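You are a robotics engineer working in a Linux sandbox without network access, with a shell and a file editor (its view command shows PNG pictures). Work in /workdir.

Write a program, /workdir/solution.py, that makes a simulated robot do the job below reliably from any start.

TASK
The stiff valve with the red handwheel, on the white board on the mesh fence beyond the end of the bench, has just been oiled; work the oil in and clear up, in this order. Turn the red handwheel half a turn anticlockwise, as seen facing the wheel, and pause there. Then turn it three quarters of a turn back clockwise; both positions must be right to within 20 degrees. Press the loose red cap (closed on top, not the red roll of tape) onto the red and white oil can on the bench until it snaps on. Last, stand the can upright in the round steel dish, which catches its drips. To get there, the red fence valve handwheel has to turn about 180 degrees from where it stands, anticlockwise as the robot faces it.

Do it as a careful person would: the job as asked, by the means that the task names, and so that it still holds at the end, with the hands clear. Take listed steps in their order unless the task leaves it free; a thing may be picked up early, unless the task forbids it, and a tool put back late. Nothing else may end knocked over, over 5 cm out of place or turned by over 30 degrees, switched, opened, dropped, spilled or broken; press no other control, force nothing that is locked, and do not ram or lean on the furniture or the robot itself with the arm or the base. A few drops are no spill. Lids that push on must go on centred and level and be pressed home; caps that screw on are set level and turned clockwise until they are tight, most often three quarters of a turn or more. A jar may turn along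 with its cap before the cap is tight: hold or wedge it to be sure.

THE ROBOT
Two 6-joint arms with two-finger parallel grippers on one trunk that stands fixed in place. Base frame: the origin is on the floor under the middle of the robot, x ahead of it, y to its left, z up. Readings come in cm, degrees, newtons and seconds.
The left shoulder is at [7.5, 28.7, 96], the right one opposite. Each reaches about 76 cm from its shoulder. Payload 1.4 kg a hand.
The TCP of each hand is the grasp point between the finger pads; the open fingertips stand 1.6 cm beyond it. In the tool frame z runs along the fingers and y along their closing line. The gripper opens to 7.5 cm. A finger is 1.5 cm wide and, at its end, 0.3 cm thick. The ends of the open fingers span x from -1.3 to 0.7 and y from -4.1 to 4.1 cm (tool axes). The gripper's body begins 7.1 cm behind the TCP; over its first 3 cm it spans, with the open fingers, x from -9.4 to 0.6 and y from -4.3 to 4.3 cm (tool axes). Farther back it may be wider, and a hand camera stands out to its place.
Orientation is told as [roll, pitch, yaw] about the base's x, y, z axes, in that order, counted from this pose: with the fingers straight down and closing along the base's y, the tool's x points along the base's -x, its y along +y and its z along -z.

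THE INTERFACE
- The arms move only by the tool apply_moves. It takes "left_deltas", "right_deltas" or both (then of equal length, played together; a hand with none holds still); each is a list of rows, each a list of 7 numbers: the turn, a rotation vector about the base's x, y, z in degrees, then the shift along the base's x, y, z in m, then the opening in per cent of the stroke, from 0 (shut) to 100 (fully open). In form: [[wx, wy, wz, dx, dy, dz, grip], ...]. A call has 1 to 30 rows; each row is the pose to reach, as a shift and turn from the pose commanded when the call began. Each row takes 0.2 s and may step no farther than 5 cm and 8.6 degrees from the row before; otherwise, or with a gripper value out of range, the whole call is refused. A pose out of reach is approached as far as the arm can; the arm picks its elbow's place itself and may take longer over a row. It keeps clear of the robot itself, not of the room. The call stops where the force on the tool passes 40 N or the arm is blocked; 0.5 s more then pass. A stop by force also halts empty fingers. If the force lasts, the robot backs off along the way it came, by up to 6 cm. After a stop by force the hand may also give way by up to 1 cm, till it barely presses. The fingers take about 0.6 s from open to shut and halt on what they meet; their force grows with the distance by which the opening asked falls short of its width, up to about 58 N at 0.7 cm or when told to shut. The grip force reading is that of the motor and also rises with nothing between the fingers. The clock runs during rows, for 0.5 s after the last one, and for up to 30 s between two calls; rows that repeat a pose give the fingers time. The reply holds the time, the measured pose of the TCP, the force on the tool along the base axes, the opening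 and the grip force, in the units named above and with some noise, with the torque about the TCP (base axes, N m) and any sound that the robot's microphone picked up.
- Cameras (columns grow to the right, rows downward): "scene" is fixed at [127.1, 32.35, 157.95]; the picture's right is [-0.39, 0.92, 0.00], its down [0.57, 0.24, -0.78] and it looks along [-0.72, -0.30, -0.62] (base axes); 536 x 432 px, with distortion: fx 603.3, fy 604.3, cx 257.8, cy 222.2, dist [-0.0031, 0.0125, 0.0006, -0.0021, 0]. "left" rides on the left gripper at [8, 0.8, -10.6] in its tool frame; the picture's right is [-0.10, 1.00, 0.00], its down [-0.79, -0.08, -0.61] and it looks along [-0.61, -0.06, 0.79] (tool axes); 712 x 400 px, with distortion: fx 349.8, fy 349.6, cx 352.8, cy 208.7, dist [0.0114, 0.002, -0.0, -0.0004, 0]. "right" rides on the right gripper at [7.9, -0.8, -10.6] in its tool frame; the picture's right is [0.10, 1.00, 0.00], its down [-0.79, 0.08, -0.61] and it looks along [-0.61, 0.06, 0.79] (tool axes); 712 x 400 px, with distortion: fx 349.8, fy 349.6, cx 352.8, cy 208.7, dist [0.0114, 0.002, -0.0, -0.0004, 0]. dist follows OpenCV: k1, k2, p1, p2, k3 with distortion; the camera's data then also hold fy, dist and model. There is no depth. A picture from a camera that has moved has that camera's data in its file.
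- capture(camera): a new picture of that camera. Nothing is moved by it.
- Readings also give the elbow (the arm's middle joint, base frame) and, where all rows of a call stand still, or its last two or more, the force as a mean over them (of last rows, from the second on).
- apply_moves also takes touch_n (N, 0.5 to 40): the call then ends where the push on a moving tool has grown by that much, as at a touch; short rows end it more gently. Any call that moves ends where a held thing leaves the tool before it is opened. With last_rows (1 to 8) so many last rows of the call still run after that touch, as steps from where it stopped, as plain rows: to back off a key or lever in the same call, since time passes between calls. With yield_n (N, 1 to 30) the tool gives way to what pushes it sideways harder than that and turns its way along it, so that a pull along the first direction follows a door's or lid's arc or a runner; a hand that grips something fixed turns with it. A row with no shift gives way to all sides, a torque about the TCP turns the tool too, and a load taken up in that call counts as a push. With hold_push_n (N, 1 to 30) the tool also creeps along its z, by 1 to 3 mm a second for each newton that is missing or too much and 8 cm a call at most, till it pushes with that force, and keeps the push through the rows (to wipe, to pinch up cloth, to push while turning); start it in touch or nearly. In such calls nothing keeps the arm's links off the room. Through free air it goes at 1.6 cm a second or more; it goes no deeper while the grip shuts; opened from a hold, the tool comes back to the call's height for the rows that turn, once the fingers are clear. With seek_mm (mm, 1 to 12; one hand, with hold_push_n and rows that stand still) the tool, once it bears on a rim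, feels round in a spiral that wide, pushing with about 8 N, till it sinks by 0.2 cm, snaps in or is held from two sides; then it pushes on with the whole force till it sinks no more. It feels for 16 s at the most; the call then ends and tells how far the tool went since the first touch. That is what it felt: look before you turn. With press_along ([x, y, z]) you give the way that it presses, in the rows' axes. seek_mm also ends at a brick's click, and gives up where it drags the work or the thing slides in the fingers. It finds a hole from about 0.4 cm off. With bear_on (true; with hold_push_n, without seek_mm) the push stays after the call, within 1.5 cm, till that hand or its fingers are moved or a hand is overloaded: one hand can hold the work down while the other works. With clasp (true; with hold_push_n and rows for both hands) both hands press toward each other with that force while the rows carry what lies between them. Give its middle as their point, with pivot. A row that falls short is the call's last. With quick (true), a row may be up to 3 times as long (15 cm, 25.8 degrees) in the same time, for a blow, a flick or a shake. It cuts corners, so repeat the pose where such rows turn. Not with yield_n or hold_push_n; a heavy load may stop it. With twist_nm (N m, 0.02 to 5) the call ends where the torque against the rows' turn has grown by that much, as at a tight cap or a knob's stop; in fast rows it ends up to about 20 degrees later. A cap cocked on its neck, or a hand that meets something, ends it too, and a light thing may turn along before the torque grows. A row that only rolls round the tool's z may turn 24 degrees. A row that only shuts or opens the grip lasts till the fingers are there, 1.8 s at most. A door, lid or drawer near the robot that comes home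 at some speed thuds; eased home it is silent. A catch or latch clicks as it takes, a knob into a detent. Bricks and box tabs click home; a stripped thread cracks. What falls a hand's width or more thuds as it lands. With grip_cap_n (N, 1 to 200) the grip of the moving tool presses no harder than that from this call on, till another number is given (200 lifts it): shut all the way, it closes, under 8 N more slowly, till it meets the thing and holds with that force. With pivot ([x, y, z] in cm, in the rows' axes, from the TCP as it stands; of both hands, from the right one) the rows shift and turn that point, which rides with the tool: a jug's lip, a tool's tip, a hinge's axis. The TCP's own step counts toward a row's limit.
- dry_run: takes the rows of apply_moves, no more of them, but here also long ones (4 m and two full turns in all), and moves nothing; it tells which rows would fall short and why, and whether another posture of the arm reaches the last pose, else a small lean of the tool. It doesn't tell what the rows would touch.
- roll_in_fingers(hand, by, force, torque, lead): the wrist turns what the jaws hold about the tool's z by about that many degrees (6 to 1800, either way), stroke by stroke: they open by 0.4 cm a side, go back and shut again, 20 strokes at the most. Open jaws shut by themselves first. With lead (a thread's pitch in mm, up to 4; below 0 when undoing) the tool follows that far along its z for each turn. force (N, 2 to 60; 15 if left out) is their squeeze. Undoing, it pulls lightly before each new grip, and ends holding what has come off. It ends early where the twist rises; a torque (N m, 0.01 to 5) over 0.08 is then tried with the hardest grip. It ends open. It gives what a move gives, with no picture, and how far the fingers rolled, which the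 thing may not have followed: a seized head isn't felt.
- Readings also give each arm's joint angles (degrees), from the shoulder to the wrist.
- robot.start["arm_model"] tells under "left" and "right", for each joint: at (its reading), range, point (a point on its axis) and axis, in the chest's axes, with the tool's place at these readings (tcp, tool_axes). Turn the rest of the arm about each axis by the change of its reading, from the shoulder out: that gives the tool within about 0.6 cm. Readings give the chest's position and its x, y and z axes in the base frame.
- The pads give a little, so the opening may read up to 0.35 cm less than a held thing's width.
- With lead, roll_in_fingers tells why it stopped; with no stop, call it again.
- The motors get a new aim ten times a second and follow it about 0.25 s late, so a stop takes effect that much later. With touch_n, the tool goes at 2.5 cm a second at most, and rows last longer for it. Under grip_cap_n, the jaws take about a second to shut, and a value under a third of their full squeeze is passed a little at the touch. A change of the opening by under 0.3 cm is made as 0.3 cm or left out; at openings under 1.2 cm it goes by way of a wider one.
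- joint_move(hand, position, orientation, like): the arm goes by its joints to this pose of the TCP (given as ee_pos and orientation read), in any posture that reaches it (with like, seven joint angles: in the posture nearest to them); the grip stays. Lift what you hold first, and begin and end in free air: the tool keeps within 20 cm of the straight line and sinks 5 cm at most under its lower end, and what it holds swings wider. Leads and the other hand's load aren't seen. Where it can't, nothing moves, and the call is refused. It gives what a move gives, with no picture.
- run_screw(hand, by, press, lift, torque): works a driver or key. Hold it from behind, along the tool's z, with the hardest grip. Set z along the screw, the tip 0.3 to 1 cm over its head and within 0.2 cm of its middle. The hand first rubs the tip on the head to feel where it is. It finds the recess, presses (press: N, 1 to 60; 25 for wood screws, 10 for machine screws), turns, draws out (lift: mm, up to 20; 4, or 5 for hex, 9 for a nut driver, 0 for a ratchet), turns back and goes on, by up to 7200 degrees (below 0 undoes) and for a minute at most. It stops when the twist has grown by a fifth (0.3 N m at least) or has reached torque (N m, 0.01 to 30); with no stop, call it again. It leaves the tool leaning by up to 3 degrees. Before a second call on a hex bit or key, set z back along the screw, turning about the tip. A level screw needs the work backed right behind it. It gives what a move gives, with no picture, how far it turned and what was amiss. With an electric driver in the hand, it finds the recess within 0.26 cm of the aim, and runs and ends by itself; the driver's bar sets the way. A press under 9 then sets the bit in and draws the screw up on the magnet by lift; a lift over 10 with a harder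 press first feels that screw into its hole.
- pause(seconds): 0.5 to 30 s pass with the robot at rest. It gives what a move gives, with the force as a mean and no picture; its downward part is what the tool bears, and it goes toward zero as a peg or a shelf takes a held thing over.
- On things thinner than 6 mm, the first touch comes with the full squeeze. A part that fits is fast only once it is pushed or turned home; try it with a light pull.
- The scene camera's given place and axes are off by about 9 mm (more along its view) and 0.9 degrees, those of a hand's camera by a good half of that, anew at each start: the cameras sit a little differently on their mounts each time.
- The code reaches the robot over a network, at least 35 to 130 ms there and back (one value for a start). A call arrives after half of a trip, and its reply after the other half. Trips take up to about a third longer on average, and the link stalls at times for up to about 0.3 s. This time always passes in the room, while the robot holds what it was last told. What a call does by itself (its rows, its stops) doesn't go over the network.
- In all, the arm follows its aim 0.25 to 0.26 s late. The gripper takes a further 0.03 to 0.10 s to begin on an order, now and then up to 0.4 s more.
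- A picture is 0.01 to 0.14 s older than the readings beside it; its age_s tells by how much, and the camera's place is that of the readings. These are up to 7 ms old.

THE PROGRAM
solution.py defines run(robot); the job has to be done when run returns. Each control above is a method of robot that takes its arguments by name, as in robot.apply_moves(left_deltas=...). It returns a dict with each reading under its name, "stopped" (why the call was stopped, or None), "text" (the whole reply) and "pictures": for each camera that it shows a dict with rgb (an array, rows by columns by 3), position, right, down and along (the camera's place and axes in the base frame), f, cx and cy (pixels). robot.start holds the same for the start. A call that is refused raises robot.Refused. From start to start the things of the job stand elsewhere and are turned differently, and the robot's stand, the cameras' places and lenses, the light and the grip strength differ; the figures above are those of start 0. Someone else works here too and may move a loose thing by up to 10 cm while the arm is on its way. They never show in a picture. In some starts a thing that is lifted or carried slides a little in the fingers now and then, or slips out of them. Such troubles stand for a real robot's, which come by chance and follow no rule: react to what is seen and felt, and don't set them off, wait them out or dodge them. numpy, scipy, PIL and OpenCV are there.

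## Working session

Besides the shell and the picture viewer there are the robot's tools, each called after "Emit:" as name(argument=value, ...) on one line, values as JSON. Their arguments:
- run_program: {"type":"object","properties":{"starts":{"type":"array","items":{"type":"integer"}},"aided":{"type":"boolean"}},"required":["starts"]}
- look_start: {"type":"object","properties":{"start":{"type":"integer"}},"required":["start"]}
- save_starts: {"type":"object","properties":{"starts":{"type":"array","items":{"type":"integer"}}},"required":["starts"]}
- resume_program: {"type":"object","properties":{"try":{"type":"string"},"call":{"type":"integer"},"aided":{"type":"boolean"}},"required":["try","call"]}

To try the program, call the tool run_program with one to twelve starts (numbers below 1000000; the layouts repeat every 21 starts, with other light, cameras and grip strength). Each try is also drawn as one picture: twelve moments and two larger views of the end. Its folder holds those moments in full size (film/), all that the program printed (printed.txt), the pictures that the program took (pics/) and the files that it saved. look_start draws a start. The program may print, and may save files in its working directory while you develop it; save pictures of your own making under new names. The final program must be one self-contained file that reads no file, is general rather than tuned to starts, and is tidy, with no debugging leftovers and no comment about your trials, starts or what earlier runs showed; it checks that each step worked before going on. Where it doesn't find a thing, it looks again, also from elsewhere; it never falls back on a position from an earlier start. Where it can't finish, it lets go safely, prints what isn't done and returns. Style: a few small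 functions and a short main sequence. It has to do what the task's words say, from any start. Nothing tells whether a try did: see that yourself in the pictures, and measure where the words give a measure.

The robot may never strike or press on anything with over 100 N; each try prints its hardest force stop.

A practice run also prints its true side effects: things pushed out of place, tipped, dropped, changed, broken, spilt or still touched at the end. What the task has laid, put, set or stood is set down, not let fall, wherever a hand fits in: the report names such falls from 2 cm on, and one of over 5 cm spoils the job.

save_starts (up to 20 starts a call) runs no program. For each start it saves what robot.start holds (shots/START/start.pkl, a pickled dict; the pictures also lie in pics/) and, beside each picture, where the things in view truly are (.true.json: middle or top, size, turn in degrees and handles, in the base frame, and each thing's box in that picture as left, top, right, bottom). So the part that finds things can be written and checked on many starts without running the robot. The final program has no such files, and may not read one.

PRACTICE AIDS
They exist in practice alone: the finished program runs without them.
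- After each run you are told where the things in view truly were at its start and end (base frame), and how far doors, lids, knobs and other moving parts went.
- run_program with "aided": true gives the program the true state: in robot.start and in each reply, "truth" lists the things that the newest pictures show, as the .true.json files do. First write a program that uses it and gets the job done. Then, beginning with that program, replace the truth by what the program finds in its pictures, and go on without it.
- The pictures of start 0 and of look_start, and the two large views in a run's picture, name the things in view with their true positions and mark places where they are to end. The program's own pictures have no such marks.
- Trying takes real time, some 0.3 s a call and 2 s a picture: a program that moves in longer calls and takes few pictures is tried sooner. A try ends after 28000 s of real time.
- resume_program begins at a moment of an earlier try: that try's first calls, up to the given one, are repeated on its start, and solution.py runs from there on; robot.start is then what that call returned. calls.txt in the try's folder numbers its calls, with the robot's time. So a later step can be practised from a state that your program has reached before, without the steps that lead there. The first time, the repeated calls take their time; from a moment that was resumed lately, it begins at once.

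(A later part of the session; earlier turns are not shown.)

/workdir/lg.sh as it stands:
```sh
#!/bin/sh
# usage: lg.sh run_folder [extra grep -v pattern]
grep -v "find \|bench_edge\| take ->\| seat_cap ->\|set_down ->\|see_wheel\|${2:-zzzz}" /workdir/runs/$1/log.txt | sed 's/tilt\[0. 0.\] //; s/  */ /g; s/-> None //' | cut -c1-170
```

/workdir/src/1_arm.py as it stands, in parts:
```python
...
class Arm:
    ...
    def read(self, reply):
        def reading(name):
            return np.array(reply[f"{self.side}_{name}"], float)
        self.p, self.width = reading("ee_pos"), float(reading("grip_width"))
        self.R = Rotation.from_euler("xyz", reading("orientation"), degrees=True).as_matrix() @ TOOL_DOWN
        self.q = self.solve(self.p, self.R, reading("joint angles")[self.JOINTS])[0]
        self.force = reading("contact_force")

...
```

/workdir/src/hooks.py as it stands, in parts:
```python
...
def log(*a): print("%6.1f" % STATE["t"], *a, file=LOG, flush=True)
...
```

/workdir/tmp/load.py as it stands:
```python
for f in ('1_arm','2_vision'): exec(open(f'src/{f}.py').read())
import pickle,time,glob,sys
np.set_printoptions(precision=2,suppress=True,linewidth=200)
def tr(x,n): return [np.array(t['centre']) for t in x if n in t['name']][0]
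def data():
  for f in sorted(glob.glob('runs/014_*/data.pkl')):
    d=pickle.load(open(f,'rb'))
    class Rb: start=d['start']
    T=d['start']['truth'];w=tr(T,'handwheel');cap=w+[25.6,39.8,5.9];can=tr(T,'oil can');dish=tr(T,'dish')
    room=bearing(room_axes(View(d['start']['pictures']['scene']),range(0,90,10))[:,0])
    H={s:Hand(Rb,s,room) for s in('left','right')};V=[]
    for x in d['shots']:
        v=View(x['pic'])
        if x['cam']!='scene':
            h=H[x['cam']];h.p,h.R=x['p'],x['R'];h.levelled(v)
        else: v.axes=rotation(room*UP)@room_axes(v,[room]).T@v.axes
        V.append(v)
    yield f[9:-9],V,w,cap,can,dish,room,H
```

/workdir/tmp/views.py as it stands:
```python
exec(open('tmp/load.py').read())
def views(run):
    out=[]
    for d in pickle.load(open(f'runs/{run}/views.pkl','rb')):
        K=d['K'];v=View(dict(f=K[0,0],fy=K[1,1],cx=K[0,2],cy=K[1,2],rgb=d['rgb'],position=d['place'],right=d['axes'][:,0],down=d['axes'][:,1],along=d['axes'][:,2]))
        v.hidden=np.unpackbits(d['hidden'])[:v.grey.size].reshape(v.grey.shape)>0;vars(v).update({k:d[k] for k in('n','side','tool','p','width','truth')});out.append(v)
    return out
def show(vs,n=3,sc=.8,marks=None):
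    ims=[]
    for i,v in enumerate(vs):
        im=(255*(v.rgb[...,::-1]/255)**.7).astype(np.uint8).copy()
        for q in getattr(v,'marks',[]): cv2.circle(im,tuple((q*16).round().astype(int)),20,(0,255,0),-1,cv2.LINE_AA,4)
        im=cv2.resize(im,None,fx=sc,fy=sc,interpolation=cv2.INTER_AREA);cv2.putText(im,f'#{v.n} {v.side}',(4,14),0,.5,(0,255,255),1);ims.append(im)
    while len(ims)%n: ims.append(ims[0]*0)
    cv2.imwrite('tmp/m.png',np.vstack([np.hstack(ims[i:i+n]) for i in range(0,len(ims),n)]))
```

```bash
cd /workdir; for s in 29 36; do echo == $s; grep -A3 "lift_can" runs/019_start$s/log.txt | grep "lift_can\|cap_near" | sed 's/tilt\[0. 0.\] //; s/  */ /g' | cut -c1-130 | head -8; grep -B5 -A3 "left the tool" runs/019_start$s/moves.txt | cut -c1-200; done; grep -c heard runs/019_*/moves.txt; grep -h heard runs/019_*/moves.txt | sed 's/.*heard/heard/' | sort | uniq -c
cat > tmp/t18.py <<'E'
exec(open('tmp/views.py').read())
import re
out=[]
for run,pat in (('019_start23',r'lift_can.*\n.*#(\d+) cap_near'),('019_start37',r'lift_can.*\n.*#(\d+) cap_near'),('019_start36',r'#(\d+) can_near -> None'),('019_start38',r'#(\d+) can_near -> None')):
    ns=[int(n) for n in re.findall(pat,open(f'runs/{run}/log.txt').read())][:1 if 'lift' in pat else 2]
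    out+=[v for v in views(run) if v.n in ns]
for v in out: v.rgb[v.hidden]*=.5
show(out,3,.75)
E
python tmp/t18.py
```

```text
== 29
 90.5 #85 lift_can -> None | can=[62.9, 24.6, 87.8]
 90.5 #86 cap_near -> None | cap=[63.0, 24.6, 95.0]
 140.1 #136 lift_can -> None | can=[63.0, 24.4, 87.8]
 140.1 #137 cap_near -> None | cap=[63.1, 24.4, 95.0]
 196.4 #193 lift_can RAISED Failed('stopped in row 1 (left hand): the held thing left the tool; the commanded pose is now the meas
 225.2 #218 lift_can -> None | can=[62.5, 25.2, 87.7]
 225.2 #219 cap_near -> None | cap=[62.6, 25.2, 94.9]
 274.1 #268 lift_can -> None | can=[62.5, 25.1, 87.6]
188 190.1 l 1 [64.15, 24.36, 85.77] w 6.3 g 41.2 F [-3.  1.  2.] push -2.5 cap=[62.6, 24.5, 87.3] can=[62.6, 24.5, 80.1]
189 191.7 l 5 [61.88, 24.57, 86.82] w 6.3 g 40.8 F [-0.  1. -7.] push -2.5 cap=[60.5, 24.7, 88.3] can=[59.5, 24.8, 81.2]
190 192.9 l 2 [63.1, 24.34, 90.08] w 6.3 g 41.2 F [-1.  0. -7.] push -2.5 cap=[61.6, 24.5, 91.4] can=[61.1, 24.6, 84.2]
191 193.7 l 1 [63.46, 24.33, 90.82] w 6.3 g 41.0 F [ 1.  0. -6.] push -2.5 cap=[61.9, 24.5, 92.1] can=[61.6, 24.5, 84.9]
192 194.5 l 1 [64.13, 24.39, 91.92] w 6.51 g 0.1 F [ 0. -0. -4.] push -2.5 cap=[63.7, 25.4, 87.5] can=[63.3, 25.3, 80.3]
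193 196.4 l 1 [64.85, 24.26, 93.99] w 0.03 g 0.0 F [ 1.  0. -0.] push -2.5 cap=[62.8, 25.3, 87.3] can=[62.8, 25.3, 80.1] stopped in row 1 (left hand): the held thing left the tool; the commanded pose 
194 198.4 l 4 [64.85, 24.3, 94.01] w 7.49 g 0.0 F [-1.  0. -0.] push 0.0 cap=[62.8, 25.3, 87.3] can=[62.8, 25.3, 80.1]
195 200.1 l 5 [59.38, 24.79, 95.64] w 7.49 g 0.1 F [ 8.  0. -2.] push 0.0 cap=[62.8, 25.3, 87.3] can=[62.8, 25.3, 80.1]
196 200.9 l 1 [59.38, 24.83, 95.6] w 7.49 g 0.2 F [ 4.  0. -0.] push 0.0 cap=[62.8, 25.3, 87.3] can=[62.8, 25.3, 80.1]
== 36
 208.0 #195 lift_can -> None | can=[57.3, 21.8, 87.7]
 208.0 #196 cap_near -> None | cap=[57.4, 21.8, 95.0]
 254.6 #245 lift_can -> None | can=[57.4, 21.8, 87.9]
 254.6 #246 cap_near -> None | cap=[57.5, 21.8, 95.1]
 300.1 #294 lift_can RAISED Failed('stopped in row 5 (left hand): the held thing left the tool; the commanded pose is now the meas
 327.7 #320 lift_can -> None | can=[56.1, 23.1, 87.8]
 327.7 #321 cap_near -> None | cap=[56.1, 23.0, 95.0]
 375.1 #371 lift_can -> None | can=[56.4, 23.1, 87.8]
289 293.2 l 1 [58.63, 21.64, 82.11] w 7.49 g 0.1 F [-1.  1.  1.] push 0.0 cap=[57.8, 21.9, 87.3] can=[57.8, 21.9, 80.1]
290 295.6 l 7 [58.68, 21.69, 82.13] w 6.5 g 40.5 F [-3.  1.  1.] push 0.0 cap=[57.8, 21.9, 87.3] can=[57.8, 21.9, 80.1]
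291 297.0 l 4 [58.45, 21.71, 82.3] w 6.5 g 41.2 F [ 0. -0. -7.] push -2.5 cap=[57.6, 21.9, 87.3] can=[57.5, 21.9, 80.1]
292 297.7 l 1 [58.39, 21.7, 83.27] w 6.5 g 41.1 F [ 1.  1. -6.] push -2.5 cap=[57.6, 21.9, 88.3] can=[57.5, 21.9, 81.1]
293 298.5 l 1 [58.41, 21.73, 83.35] w 6.5 g 40.9 F [ 1.  0. -5.] push -2.5 cap=[57.6, 21.9, 88.4] can=[57.5, 22.0, 81.2]
294 300.1 l 5 [59.58, 21.62, 91.86] w 3.31 g 0.1 F [ 2. -0. -2.] push -2.5 cap=[56.5, 22.9, 87.3] can=[56.5, 22.9, 80.1] stopped in row 5 (left hand): the held thing left the tool; the commanded pose 
295 301.7 l 4 [59.58, 21.65, 91.83] w 7.49 g 0.1 F [ 1. -0. -1.] push 0.0 cap=[56.5, 22.9, 87.3] can=[56.5, 22.9, 80.1]
296 303.3 l 5 [54.42, 22.43, 93.92] w 7.49 g 0.1 F [ 3.  0. -2.] push 0.0 cap=[56.5, 22.9, 87.3] can=[56.5, 22.9, 80.1]
297 304.0 l 1 [53.89, 22.53, 94.2] w 7.49 g 0.0 F [-1.  0. -3.] push 0.0 cap=[56.5, 22.9, 87.3] can=[56.5, 22.9, 80.1]
runs/019_start23/moves.txt:1
runs/019_start29/moves.txt:1
runs/019_start35/moves.txt:1
runs/019_start36/moves.txt:2
runs/019_start37/moves.txt:1
runs/019_start38/moves.txt:0
runs/019_start39/moves.txt:1
runs/019_start40/moves.txt:1
runs/019_start41/moves.txt:1
      1 heard: pop
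      8 heard: snap
```

View /workdir/tmp/m.png

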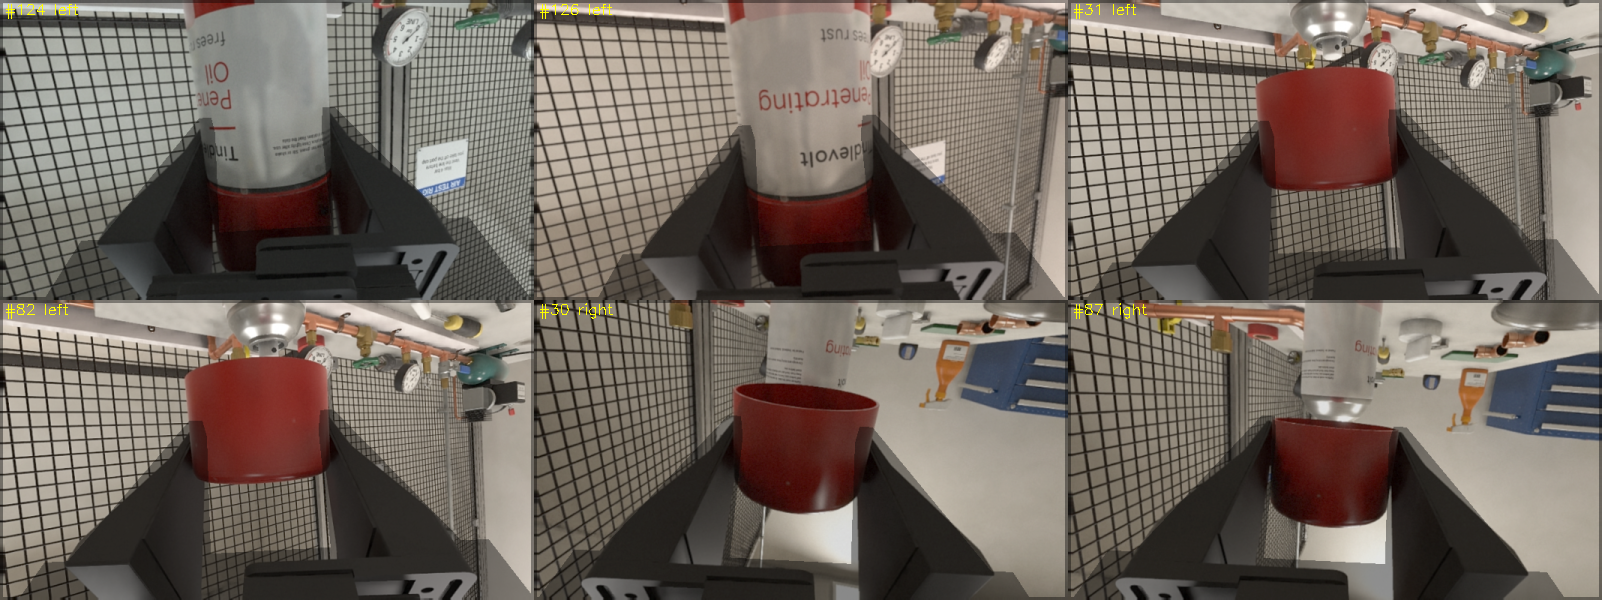

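```bash
cd /workdir; sed -n '/^184 /,/^188 /p' runs/019_start29/moves.txt | cut -c1-170; grep -B4 -A2 "pop" runs/019_start36/moves.txt | cut -c1-170; for s in 23 35 37 39 40 41; do grep "lift_can ->" runs/019_start$s/log.txt | sed 's/.*can=//' | tr '\n' ' '; echo; done; ./lg.sh 019_start38 | head -44 | cut -c1-150
```

```text
184 186.4 l 1 [64.17, 24.36, 85.93] w 6.54 g 0.0 F [-1. -0. -3.] push -2.5 cap=[62.6, 24.5, 87.3] can=[62.6, 24.5, 80.1]
185 187.7 l 1 [64.18, 24.46, 85.89] w 6.3 g 41.0 F [ 0.  1. -1.] push -2.5 cap=[62.6, 24.5, 87.3] can=[62.6, 24.5, 80.1]
186 188.5 l 1 [64.16, 24.44, 85.85] w 6.3 g 41.6 F [-3.  0.  0.] push -2.5 cap=[62.6, 24.5, 87.3] can=[62.6, 24.5, 80.1]
187 189.3 l 1 [64.16, 24.35, 85.8] w 6.3 g 41.4 F [-0.  0.  1.] push -2.5 cap=[62.6, 24.5, 87.3] can=[62.6, 24.5, 80.1]
188 190.1 l 1 [64.15, 24.36, 85.77] w 6.3 g 41.2 F [-3.  1.  2.] push -2.5 cap=[62.6, 24.5, 87.3] can=[62.6, 24.5, 80.1]
436 432.3 l 1 [57.44, 22.76, 84.44] w 6.5 g 42.7 F [-1.  0.  0.] push -0.0 cap=[56.6, 22.8, 89.5] can=[56.5, 22.8, 82.3]
437 433.0 l 1 [57.37, 22.78, 83.91] w 6.5 g 42.0 F [ 1. -0. -0.] push 0.1 cap=[56.5, 22.8, 89.0] can=[56.5, 22.8, 81.8]
438 433.8 l 1 [57.3, 22.77, 83.36] w 6.5 g 42.3 F [ 1. -0. -1.] push 0.1 cap=[56.5, 22.8, 88.4] can=[56.4, 22.8, 81.2]
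439 434.6 l 1 [58.19, 22.63, 84.29] w 6.38 g 35.7 F [-2.  1.  1.] push 0.0 cap=[56.4, 22.9, 87.3] can=[56.4, 22.9, 80.1]
440 435.5 l 2 [58.07, 22.65, 84.57] w 6.31 g 38.3 F [-1. -0. -2.] push 0.7 cap=[56.3, 22.9, 87.6] can=[56.3, 22.9, 80.1] heard: pop
441 436.5 l 2 [57.83, 22.66, 84.57] w 6.31 g 38.6 F [ 2. -1. -0.] push 1.4 cap=[56.2, 22.9, 87.6] can=[56.2, 22.9, 80.1]
442 437.3 l 1 [57.66, 22.72, 84.57] w 6.31 g 38.2 F [-1. -0. -0.] push 2.1 cap=[56.0, 22.9, 87.6] can=[56.1, 22.9, 80.2]
[56.9, 11.2, 82.0] [51.9, 14.2, 87.5] [52.0, 14.3, 87.3] [52.3, 14.4, 87.7] [52.4, 14.4, 87.1] [52.4, 14.4, 87.3] [52.4, 14.2, 87.4] [51.5, 14.6, 84.9] [51.4, 14.5, 87.8] 
[61.0, 15.2, 82.6] [62.5, 30.3, 87.6] [63.1, 30.1, 88.1] [62.9, 30.0, 87.8] [62.9, 29.9, 87.7] [63.2, 29.8, 88.0] [63.6, 29.6, 87.9] [63.6, 29.2, 88.0] [63.6, 29.2, 87.8] 
[56.3, 13.5, 82.2] [54.8, 20.8, 87.4] [54.9, 20.9, 87.5] [55.2, 21.0, 87.7] [55.4, 21.2, 87.7] [55.5, 21.6, 87.8] [56.0, 21.6, 88.1] [55.9, 21.7, 87.6] [56.0, 22.1, 87.6] 
[62.0, 16.0, 88.0] [61.9, 15.8, 87.7] [62.2, 15.5, 87.8] [62.2, 15.6, 87.4] [62.4, 15.2, 87.8] [62.6, 15.1, 87.6] [62.6, 14.8, 87.7] [62.5, 14.7, 87.4] 
[59.1, 20.0, 85.5] [59.1, 19.9, 88.0] [59.1, 19.8, 87.8] 
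[64.3, 12.0, 82.1] [63.3, 22.7, 87.8] [63.7, 22.5, 87.5] 
 8.1 #7 plan_capping -> (right, Grasp(h26 dip14 z0.9), None) | 
 24.6 #14 cap_near -> Cap([72.74 2.28 77.16] m0.71) | cap=[73.5, 1.4, 74.3]
 31.8 #20 grip | r p[72.52 2.15 77.61] w6.51 F[-5. -2. 3.] push0 | cap=[73.6, 1.2, 74.3] can=[65.3, 12.0, 80.1]
 35.0 #23 cap_near -> Cap([69.83 0.78 92.55] tilt[ 0.17 -1.05] m0.93) | cap=[70.7, -0.1, 89.4]
 40.9 #30 can_near | can=[65.3, 12.0, 80.1]
 40.9 #30 seat_cap RAISED Failed('the can is not where it was')
 62.5 #52 bear_down | r p[71.71 1.87 77.67] w6.47 F[5. 4. 1.] push3 | cap=[73.1, 1.2, 74.4] can=[65.3, 12.0, 80.1]
 64.9 #54 grip | r p[71.64 1.87 77.73] w7.49 F[-1. -1. 0.] push0 | cap=[73.0, 1.1, 74.3] can=[65.3, 12.0, 80.1]
 68.8 #56 withdraw | r p[66.13 -0.85 93.35] w7.49 F[ 1. 0. -3.] push0 | cap=[73.0, 1.1, 74.3] can=[65.3, 12.0, 80.1]
 72.8 #61 plan_capping -> (right, Grasp(h26 dip26 z0.4), None) | 
 85.9 #68 cap_near -> Cap([72.47 2.11 76.85] m0.93) | cap=[73.0, 1.1, 74.3]
 95.7 #77 grip | r p[71.97 1.78 76.32] w6.47 F[-6. -3. 0.] push0 | cap=[73.0, 1.0, 74.6] can=[65.3, 12.0, 80.1]
 99.0 #80 cap_near -> Cap([70.73 1.23 95.37] tilt[1.28 1.29] m0.77) | cap=[70.7, 0.0, 92.0]
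 104.6 #87 can_near | can=[65.3, 12.0, 80.1]
 104.6 #87 seat_cap RAISED Failed('the can is not where it was')
 127.0 #110 bear_down | r p[71.37 1.65 75.9 ] w6.47 F[-5. -3. 4.] push3 | cap=[73.0, 1.2, 74.4] can=[65.3, 12.0, 80.1]
 129.8 #112 grip | r p[71.56 1.85 76.58] w7.49 F[3. 1. 0.] push0 | cap=[73.0, 1.2, 74.3] can=[65.3, 12.0, 80.1]
 133.8 #114 withdraw | r p[66.46 -0.77 93.74] w7.49 F[ 0. -0. -3.] push0 | cap=[73.0, 1.2, 74.3] can=[65.3, 12.0, 80.1]
 137.6 #119 plan_capping -> (right, Grasp(h26 dip26 z0.9), None) | 
 153.4 #128 cap_near -> Cap([72.6 2.27 76.84] m0.88) | cap=[73.0, 1.2, 74.3]
 163.2 #137 grip | r p[71.81 1.9 75.93] w6.44 F[-8. -4. 2.] push0 | cap=[73.0, 1.2, 74.3] can=[65.3, 12.0, 80.1]
 166.5 #140 cap_near -> Cap([71.01 1.77 93.53] tilt[4.58 4.48] m0.58) | cap=[70.4, 0.0, 90.2]
 172.9 #148 can_near -> [66.7 14.44 74.64] | can=[65.3, 12.0, 80.1]
 174.0 #149 seat_cap RAISED Failed("the right arm can't reach [67. 14. 97.]")
 194.8 #171 bear_down | r p[71.61 1.84 75.89] w6.4 F[-6. -2. 5.] push3 | cap=[73.6, 1.5, 74.4] can=[65.3, 12.0, 80.1]
 197.3 #173 grip | r p[71.69 1.96 76.49] w7.49 F[-6. -4. 3.] push0 | cap=[73.8, 2.1, 74.3] can=[65.3, 12.0, 80.1]
 201.4 #175 withdraw | r p[66.58 -0.65 93.38] w7.49 F[ 4. 2. -3.] push0 | cap=[73.8, 2.1, 74.3] can=[65.3, 12.0, 80.1]
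 205.2 #180 plan_capping -> (right, Grasp(h26 dip17 z0.4), None) | 
 224.3 #187 cap_near -> Cap([73.23 3.14 77.21] m0.81) | cap=[73.8, 2.1, 74.3]
 230.9 #192 grip | r p[72.57 2.79 76.04] w6.47 F[-10. -4. 3.] push0 | cap=[73.9, 2.1, 74.3] can=[65.3, 12.0, 80.1]
 234.3 #195 cap_near -> Cap([71.55 2.45 93.36] tilt[2.51 1.66] m0.61) | cap=[71.9, 1.2, 90.7]
 241.9 #204 can_near | can=[65.3, 12.0, 80.1]
 241.9 #204 seat_cap RAISED Failed('the can is not where it was')
 263.6 #227 bear_down | r p[72.18 2.65 76.12] w6.47 F[-9. -3. 6.] push3 | cap=[74.0, 2.2, 74.5] can=[65.3, 12.0, 80.1]
 266.3 #229 grip | r p[72.2 2.69 76.36] w7.49 F[-1. 1. 0.] push0 | cap=[73.8, 2.2, 74.3] can=[65.3, 12.0, 80.1]
 270.3 #231 withdraw | r p[66.84 -0.02 93.37] w7.49 F[ 6. 3. -3.] push0 | cap=[73.8, 2.2, 74.3] can=[65.3, 12.0, 80.1]
 274.1 #236 plan_capping -> (right, Grasp(h26 dip23 z0.4), None) | 
 294.2 #243 cap_near -> Cap([73.25 3.15 76.96] m0.88) | cap=[73.8, 2.2, 74.3]
 304.2 !! stopped in row 1 (right hand): the force on the tool passed its limit at 40 N (the reading
 304.2 #253 take RAISED Failed('stopped in row 1 (right hand): the force on the tool passed its limit at 40 N (the readings are from after the stop); 
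 305.6 #254 grip | r p[72.63 2.74 75.87] w7.49 F[13. 6. -5.] push0 | cap=[73.8, 2.2, 74.3] can=[65.3, 12.0, 80.1]
 309.7 #256 withdraw | r p[67.63 0.14 94.6 ] w7.49 F[-5. -3. -3.] push0 | cap=[73.8, 2.2, 74.3] can=[65.3, 12.0, 80.1]
 313.5 #261 plan_capping -> (right, Grasp(h26 dip14 z0.4), None) | 
 334.0 #271 cap_near -> Cap([73.06 3.21 77.25] m0.70) | cap=[73.8, 2.2, 74.3]
```

```bash
cd /workdir; ls runs/019_start38/pics | head -8; cat runs/019_start38/pics/$(ls runs/019_start38/pics | grep right.json | head -1) | cut -c1-600; python - <<'E'
import glob,re,numpy as np
for f in sorted(glob.glob('/workdir/runs/019_*/moves.txt')):
    ev=[l.split()[0] for l in open(f) if (m:=re.search(r' w ([\d.]+) g ([\d.]+)',l)) and float(m[1])<7 and float(m[2])<30]
    n=sum(1 for l in open(f) if (m:=re.search(r' w ([\d.]+) g ([\d.]+)',l)) and float(m[1])<7)
    print(f[14:26],n,ev)
E
```

```text
000_left.json
000_left.png
000_right.json
000_right.png
000_scene.json
000_scene.png
002_right.json
002_right.png
{"position": [22.41, -14.87, 110.01], "right": [-0.099, 0.995, 0.0039], "down": [0.7788, 0.075, 0.6229], "along": [0.6196, 0.0647, -0.7823], "f": 349.8, "cx": 352.8, "cy": 208.7, "fy": 349.6, "dist": [0.0114, 0.002, -0.0, -0.0004, 0], "model": "radial", "age_s": 0.045}
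019_start23/ 273 []
019_start29/ 162 ['184', '192', '193']
019_start35/ 290 []
019_start36/ 294 ['294']
019_start37/ 282 []
019_start38/ 215 []
019_start39/ 276 []
019_start40/ 119 ['76']
019_start41/ 106 []
```

```bash
cd /workdir; ls; cat build.sh; cat lg.sh; cat src/1_arm.py
```

```text
__pycache__
build.sh
dev
lg.sh
pics
runs
shots
solution.py
src
start0
tmp
#!/bin/sh
cd /workdir
cat src/1_arm.py src/2_vision.py src/3_job.py > solution.py
for f in "$@"; do cat src/$f.py >> solution.py; done
python -m py_compile solution.py && wc -l solution.py
#!/bin/sh
# usage: lg.sh run_folder [extra grep -v pattern]
grep -v "find \|bench_edge\| take ->\| seat_cap ->\|set_down ->\|see_wheel\|${2:-zzzz}" /workdir/runs/$1/log.txt | sed 's/tilt\[0. 0.\] //; s/  */ /g; s/-> None //' | cut -c1-170
"""Works the oil into the fence valve, snaps the cap onto the oil can and stands the can in the dish.

Lengths are in cm, angles in degrees, forces in newtons, all in the robot's base frame.
"""
from collections import namedtuple
from contextlib import suppress
from itertools import product

import cv2
import numpy as np
from scipy.optimize import least_squares
from scipy.spatial.transform import Rotation

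UP = np.array([0., 0., 1.])
TOOL_DOWN = np.diag([-1., 1., -1.])


class Failed(Exception):
    """A step did not go as it should."""


# ---------------------------------------------------------------- geometry

def unit(v):
    return np.asarray(v, float) / np.linalg.norm(v)


def rotation(vector):
    return Rotation.from_rotvec(vector, degrees=True).as_matrix()


def rotvec(R):
    return Rotation.from_matrix(R).as_rotvec(degrees=True)


def bearing(v):
    return np.degrees(np.arctan2(v[1], v[0]))


def ahead(heading):
    return rotation(heading * UP)[:, 0]


def apart(a, b):
    """Distance as seen from above."""
    return np.linalg.norm((a - b)[..., :2], axis=-1)


def leaning(heading, dip):
    """Tool axes with the fingers along heading and dip below the level, the camera underneath."""
    return rotation(heading * UP) @ rotation([0, dip - 90, 0]) @ TOOL_DOWN


# ---------------------------------------------------------------- the arms

class Arm:
    """One arm with soft joints: its aim is the goal plus what friction and the load take away."""
    JOINTS = [0, 1, 3, 4, 5, 6]
    STIFFNESS = np.array([80., 80., 80., 10., 10., 10.])  # N m / rad

    def __init__(self, robot, side):
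        self.robot, self.side = robot, side
        model = robot.start["arm_model"][side]
        self.at, self.points, self.axes, limits = (
            np.array(model[key], float)[self.JOINTS] for key in ("at", "point", "axis", "range"))
        self.low, self.high = limits.T
        self.chest = np.array(robot.start["chest position"], float)
        self.base = self.chest + self.points[0]
        self.tool = np.array(model["tcp"]), Rotation.from_matrix(np.transpose(model["tool_axes"])).as_matrix()
        self.slack = np.eye(3)  # true tool axes = read tool axes @ slack
        self.opening, self.heard = 100., ""
        self.read(robot.start)
        self.restart()

    def read(self, reply):
        def reading(name):
            return np.array(reply[f"{self.side}_{name}"], float)
        self.p, self.width = reading("ee_pos"), float(reading("grip_width"))
        self.R = Rotation.from_euler("xyz", reading("orientation"), degrees=True).as_matrix() @ TOOL_DOWN
        self.q = self.solve(self.p, self.R, reading("joint angles")[self.JOINTS])[0]
        self.force = reading("contact_force")

    def restart(self):
        """Takes the measured pose as the commanded one."""
        self.told = self.p, self.R
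        self.goal, self.aim, self.trim, self.push = self.q, self.q, np.zeros(6), 0.

    def forward(self, q):
        """TCP, tool axes and Jacobian (per radian) at the joint angles q."""
        R, t, axes, points = np.eye(3), self.chest, [], []
        for step, axis, point in zip(rotation(self.axes * (q - self.at)[:, None]), self.axes, self.points):
            axes.append(R @ axis)
            points.append(R @ point + t)
            R, t = R @ step, t + R @ (point - step @ point)
        p = R @ self.tool[0] + t
        return p, R @ self.tool[1], np.hstack([np.cross(axes, p - points), axes]).T

    def solve(self, p, R, q):
        """Joint angles nearest to a pose as read, and by how much they miss it."""
        weight = np.array([1, 1, 1, 20, 20, 20.])
        for _ in range(40):
            at, axes, jacobian = self.forward(q)
            miss, A = np.r_[p - at, np.radians(rotvec(R @ axes.T))] * weight, jacobian * weight[:, None]
            step = np.degrees(np.linalg.solve(A.T @ A + (.01 + np.linalg.norm(miss)) * np.eye(6), A.T @ miss))
            q, before = np.clip(q + step / max(1, np.abs(step).max() / 25), self.low, self.high), q
            if np.abs(q - before).max() < .01:
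                break
        return q, np.linalg.norm(miss)

    def joints(self, p, R, seed=None):
        """Joint angles that give the tool this true pose, or None."""
        if seed is None:
            seed = np.array([-bearing(p - self.base), 40, 100, 0, 90, 0])
        q, miss = self.solve(p, R @ self.slack.T, seed)
        return q if miss < .3 else None

    def pose(self):
        """The true pose that the arm is meant to have."""
        p, R, _ = self.forward(self.goal)
        return p, R @ self.slack

    def send(self, poses, **options):
        """Plays poses of the TCP as rows."""
        for first in range(0, len(poses), 30):
            part = poses[first:first + 30]
            rows = [[*rotvec(R @ self.told[1].T).tolist(), *((p - self.told[0]) / 100).tolist(), self.opening]
                    for p, R in part]
            try:
                reply = self.robot.apply_moves(**{f"{self.side}_deltas": rows}, **options)
            except self.robot.Refused as why:
                raise Failed(why)
            self.read(reply)
            self.told = part[-1]
            self.heard += "".join(line for line in reply["text"].splitlines() if line.startswith("heard"))
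            if reply["stopped"]:
                self.restart()
                raise Failed(reply["stopped"])

    def follow(self, goals, speed=3.):
        """Goes through joint goals, starting and ending gently, at about speed cm a row."""
        aims = [self.aim] + [np.clip(q + self.trim - np.degrees(self.forward(q)[2][2] / 100 * self.push / self.STIFFNESS),
                                     self.low, self.high) for q in goals]
        path = np.vstack([np.linspace(a, b, 2 + int(np.abs(b - a).max() / 3))[1:] for a, b in zip(aims, aims[1:])])
        path = np.vstack([aims[0], path])
        poses = [self.forward(q)[:2] for q in path]
        length = np.cumsum([0] + [max(np.linalg.norm(a[0] - b[0]), np.linalg.norm(rotvec(a[1] @ b[1].T)) / 1.8) + 1e-6
                                  for a, b in zip(poses, poses[1:])])
        t = np.linspace(0, 1, 2 + int(length[-1] / speed))[1:]
        stops = length[-1] * (t - np.sin(2 * np.pi * t) / (6 * np.pi))
        rows = np.transpose([np.interp(stops, length, column) for column in path.T])
        self.goal, self.aim = goals[-1], aims[-1]
        self.send([self.forward(q)[:2] for q in rows])

    def through(self, poses, speed=3.):
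        """Goes through true poses that lie close together."""
        goals = [self.goal]
        for p, R in poses:
            goals.append(self.joints(p, R, goals[-1]))
            if goals[-1] is None:
                raise Failed(f"the {self.side} arm can't reach {np.round(p)}")
        self.follow(goals[1:], speed)

    def swing(self, p, R):
        """Goes to a pose by the joints, through free air."""
        goal = self.joints(p, R)
        if goal is None:
            raise Failed(f"the {self.side} arm can't reach {np.round(p)}")
        self.trim = np.zeros(6)
        self.follow([goal])

    def slide(self, p, R=None, speed=2.):
        """Goes to a pose in a straight line."""
        p0, R0 = self.pose()
        turn = np.zeros(3) if R is None else rotvec(R @ R0.T)
        steps = np.linspace(0, 1, 2 + int(np.linalg.norm(p - p0) / 2 + np.linalg.norm(turn) / 6))[1:]
        self.through([(p0 + (p - p0) * t, rotation(turn * t) @ R0) for t in steps], speed)

    def settle(self, within=.15):
        """Trims the aim till the arm has really arrived."""
        p, R, _ = self.forward(self.goal)
        for _ in range(5):
            if np.linalg.norm(p - self.p) < within and np.linalg.norm(rotvec(R @ self.R.T)) < 7 * within:
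                break
            self.trim = self.trim + .75 * np.clip(self.goal - self.q, -4, 4)
            self.follow([self.goal])

    def place(self, p, R=None, within=.15, speed=2.):
        self.slide(p, R, speed)
        self.settle(within)

    def grip(self, opening, force=200):
        self.opening = float(opening)
        self.send([self.told] * (4 if opening else 7), grip_cap_n=force)
```

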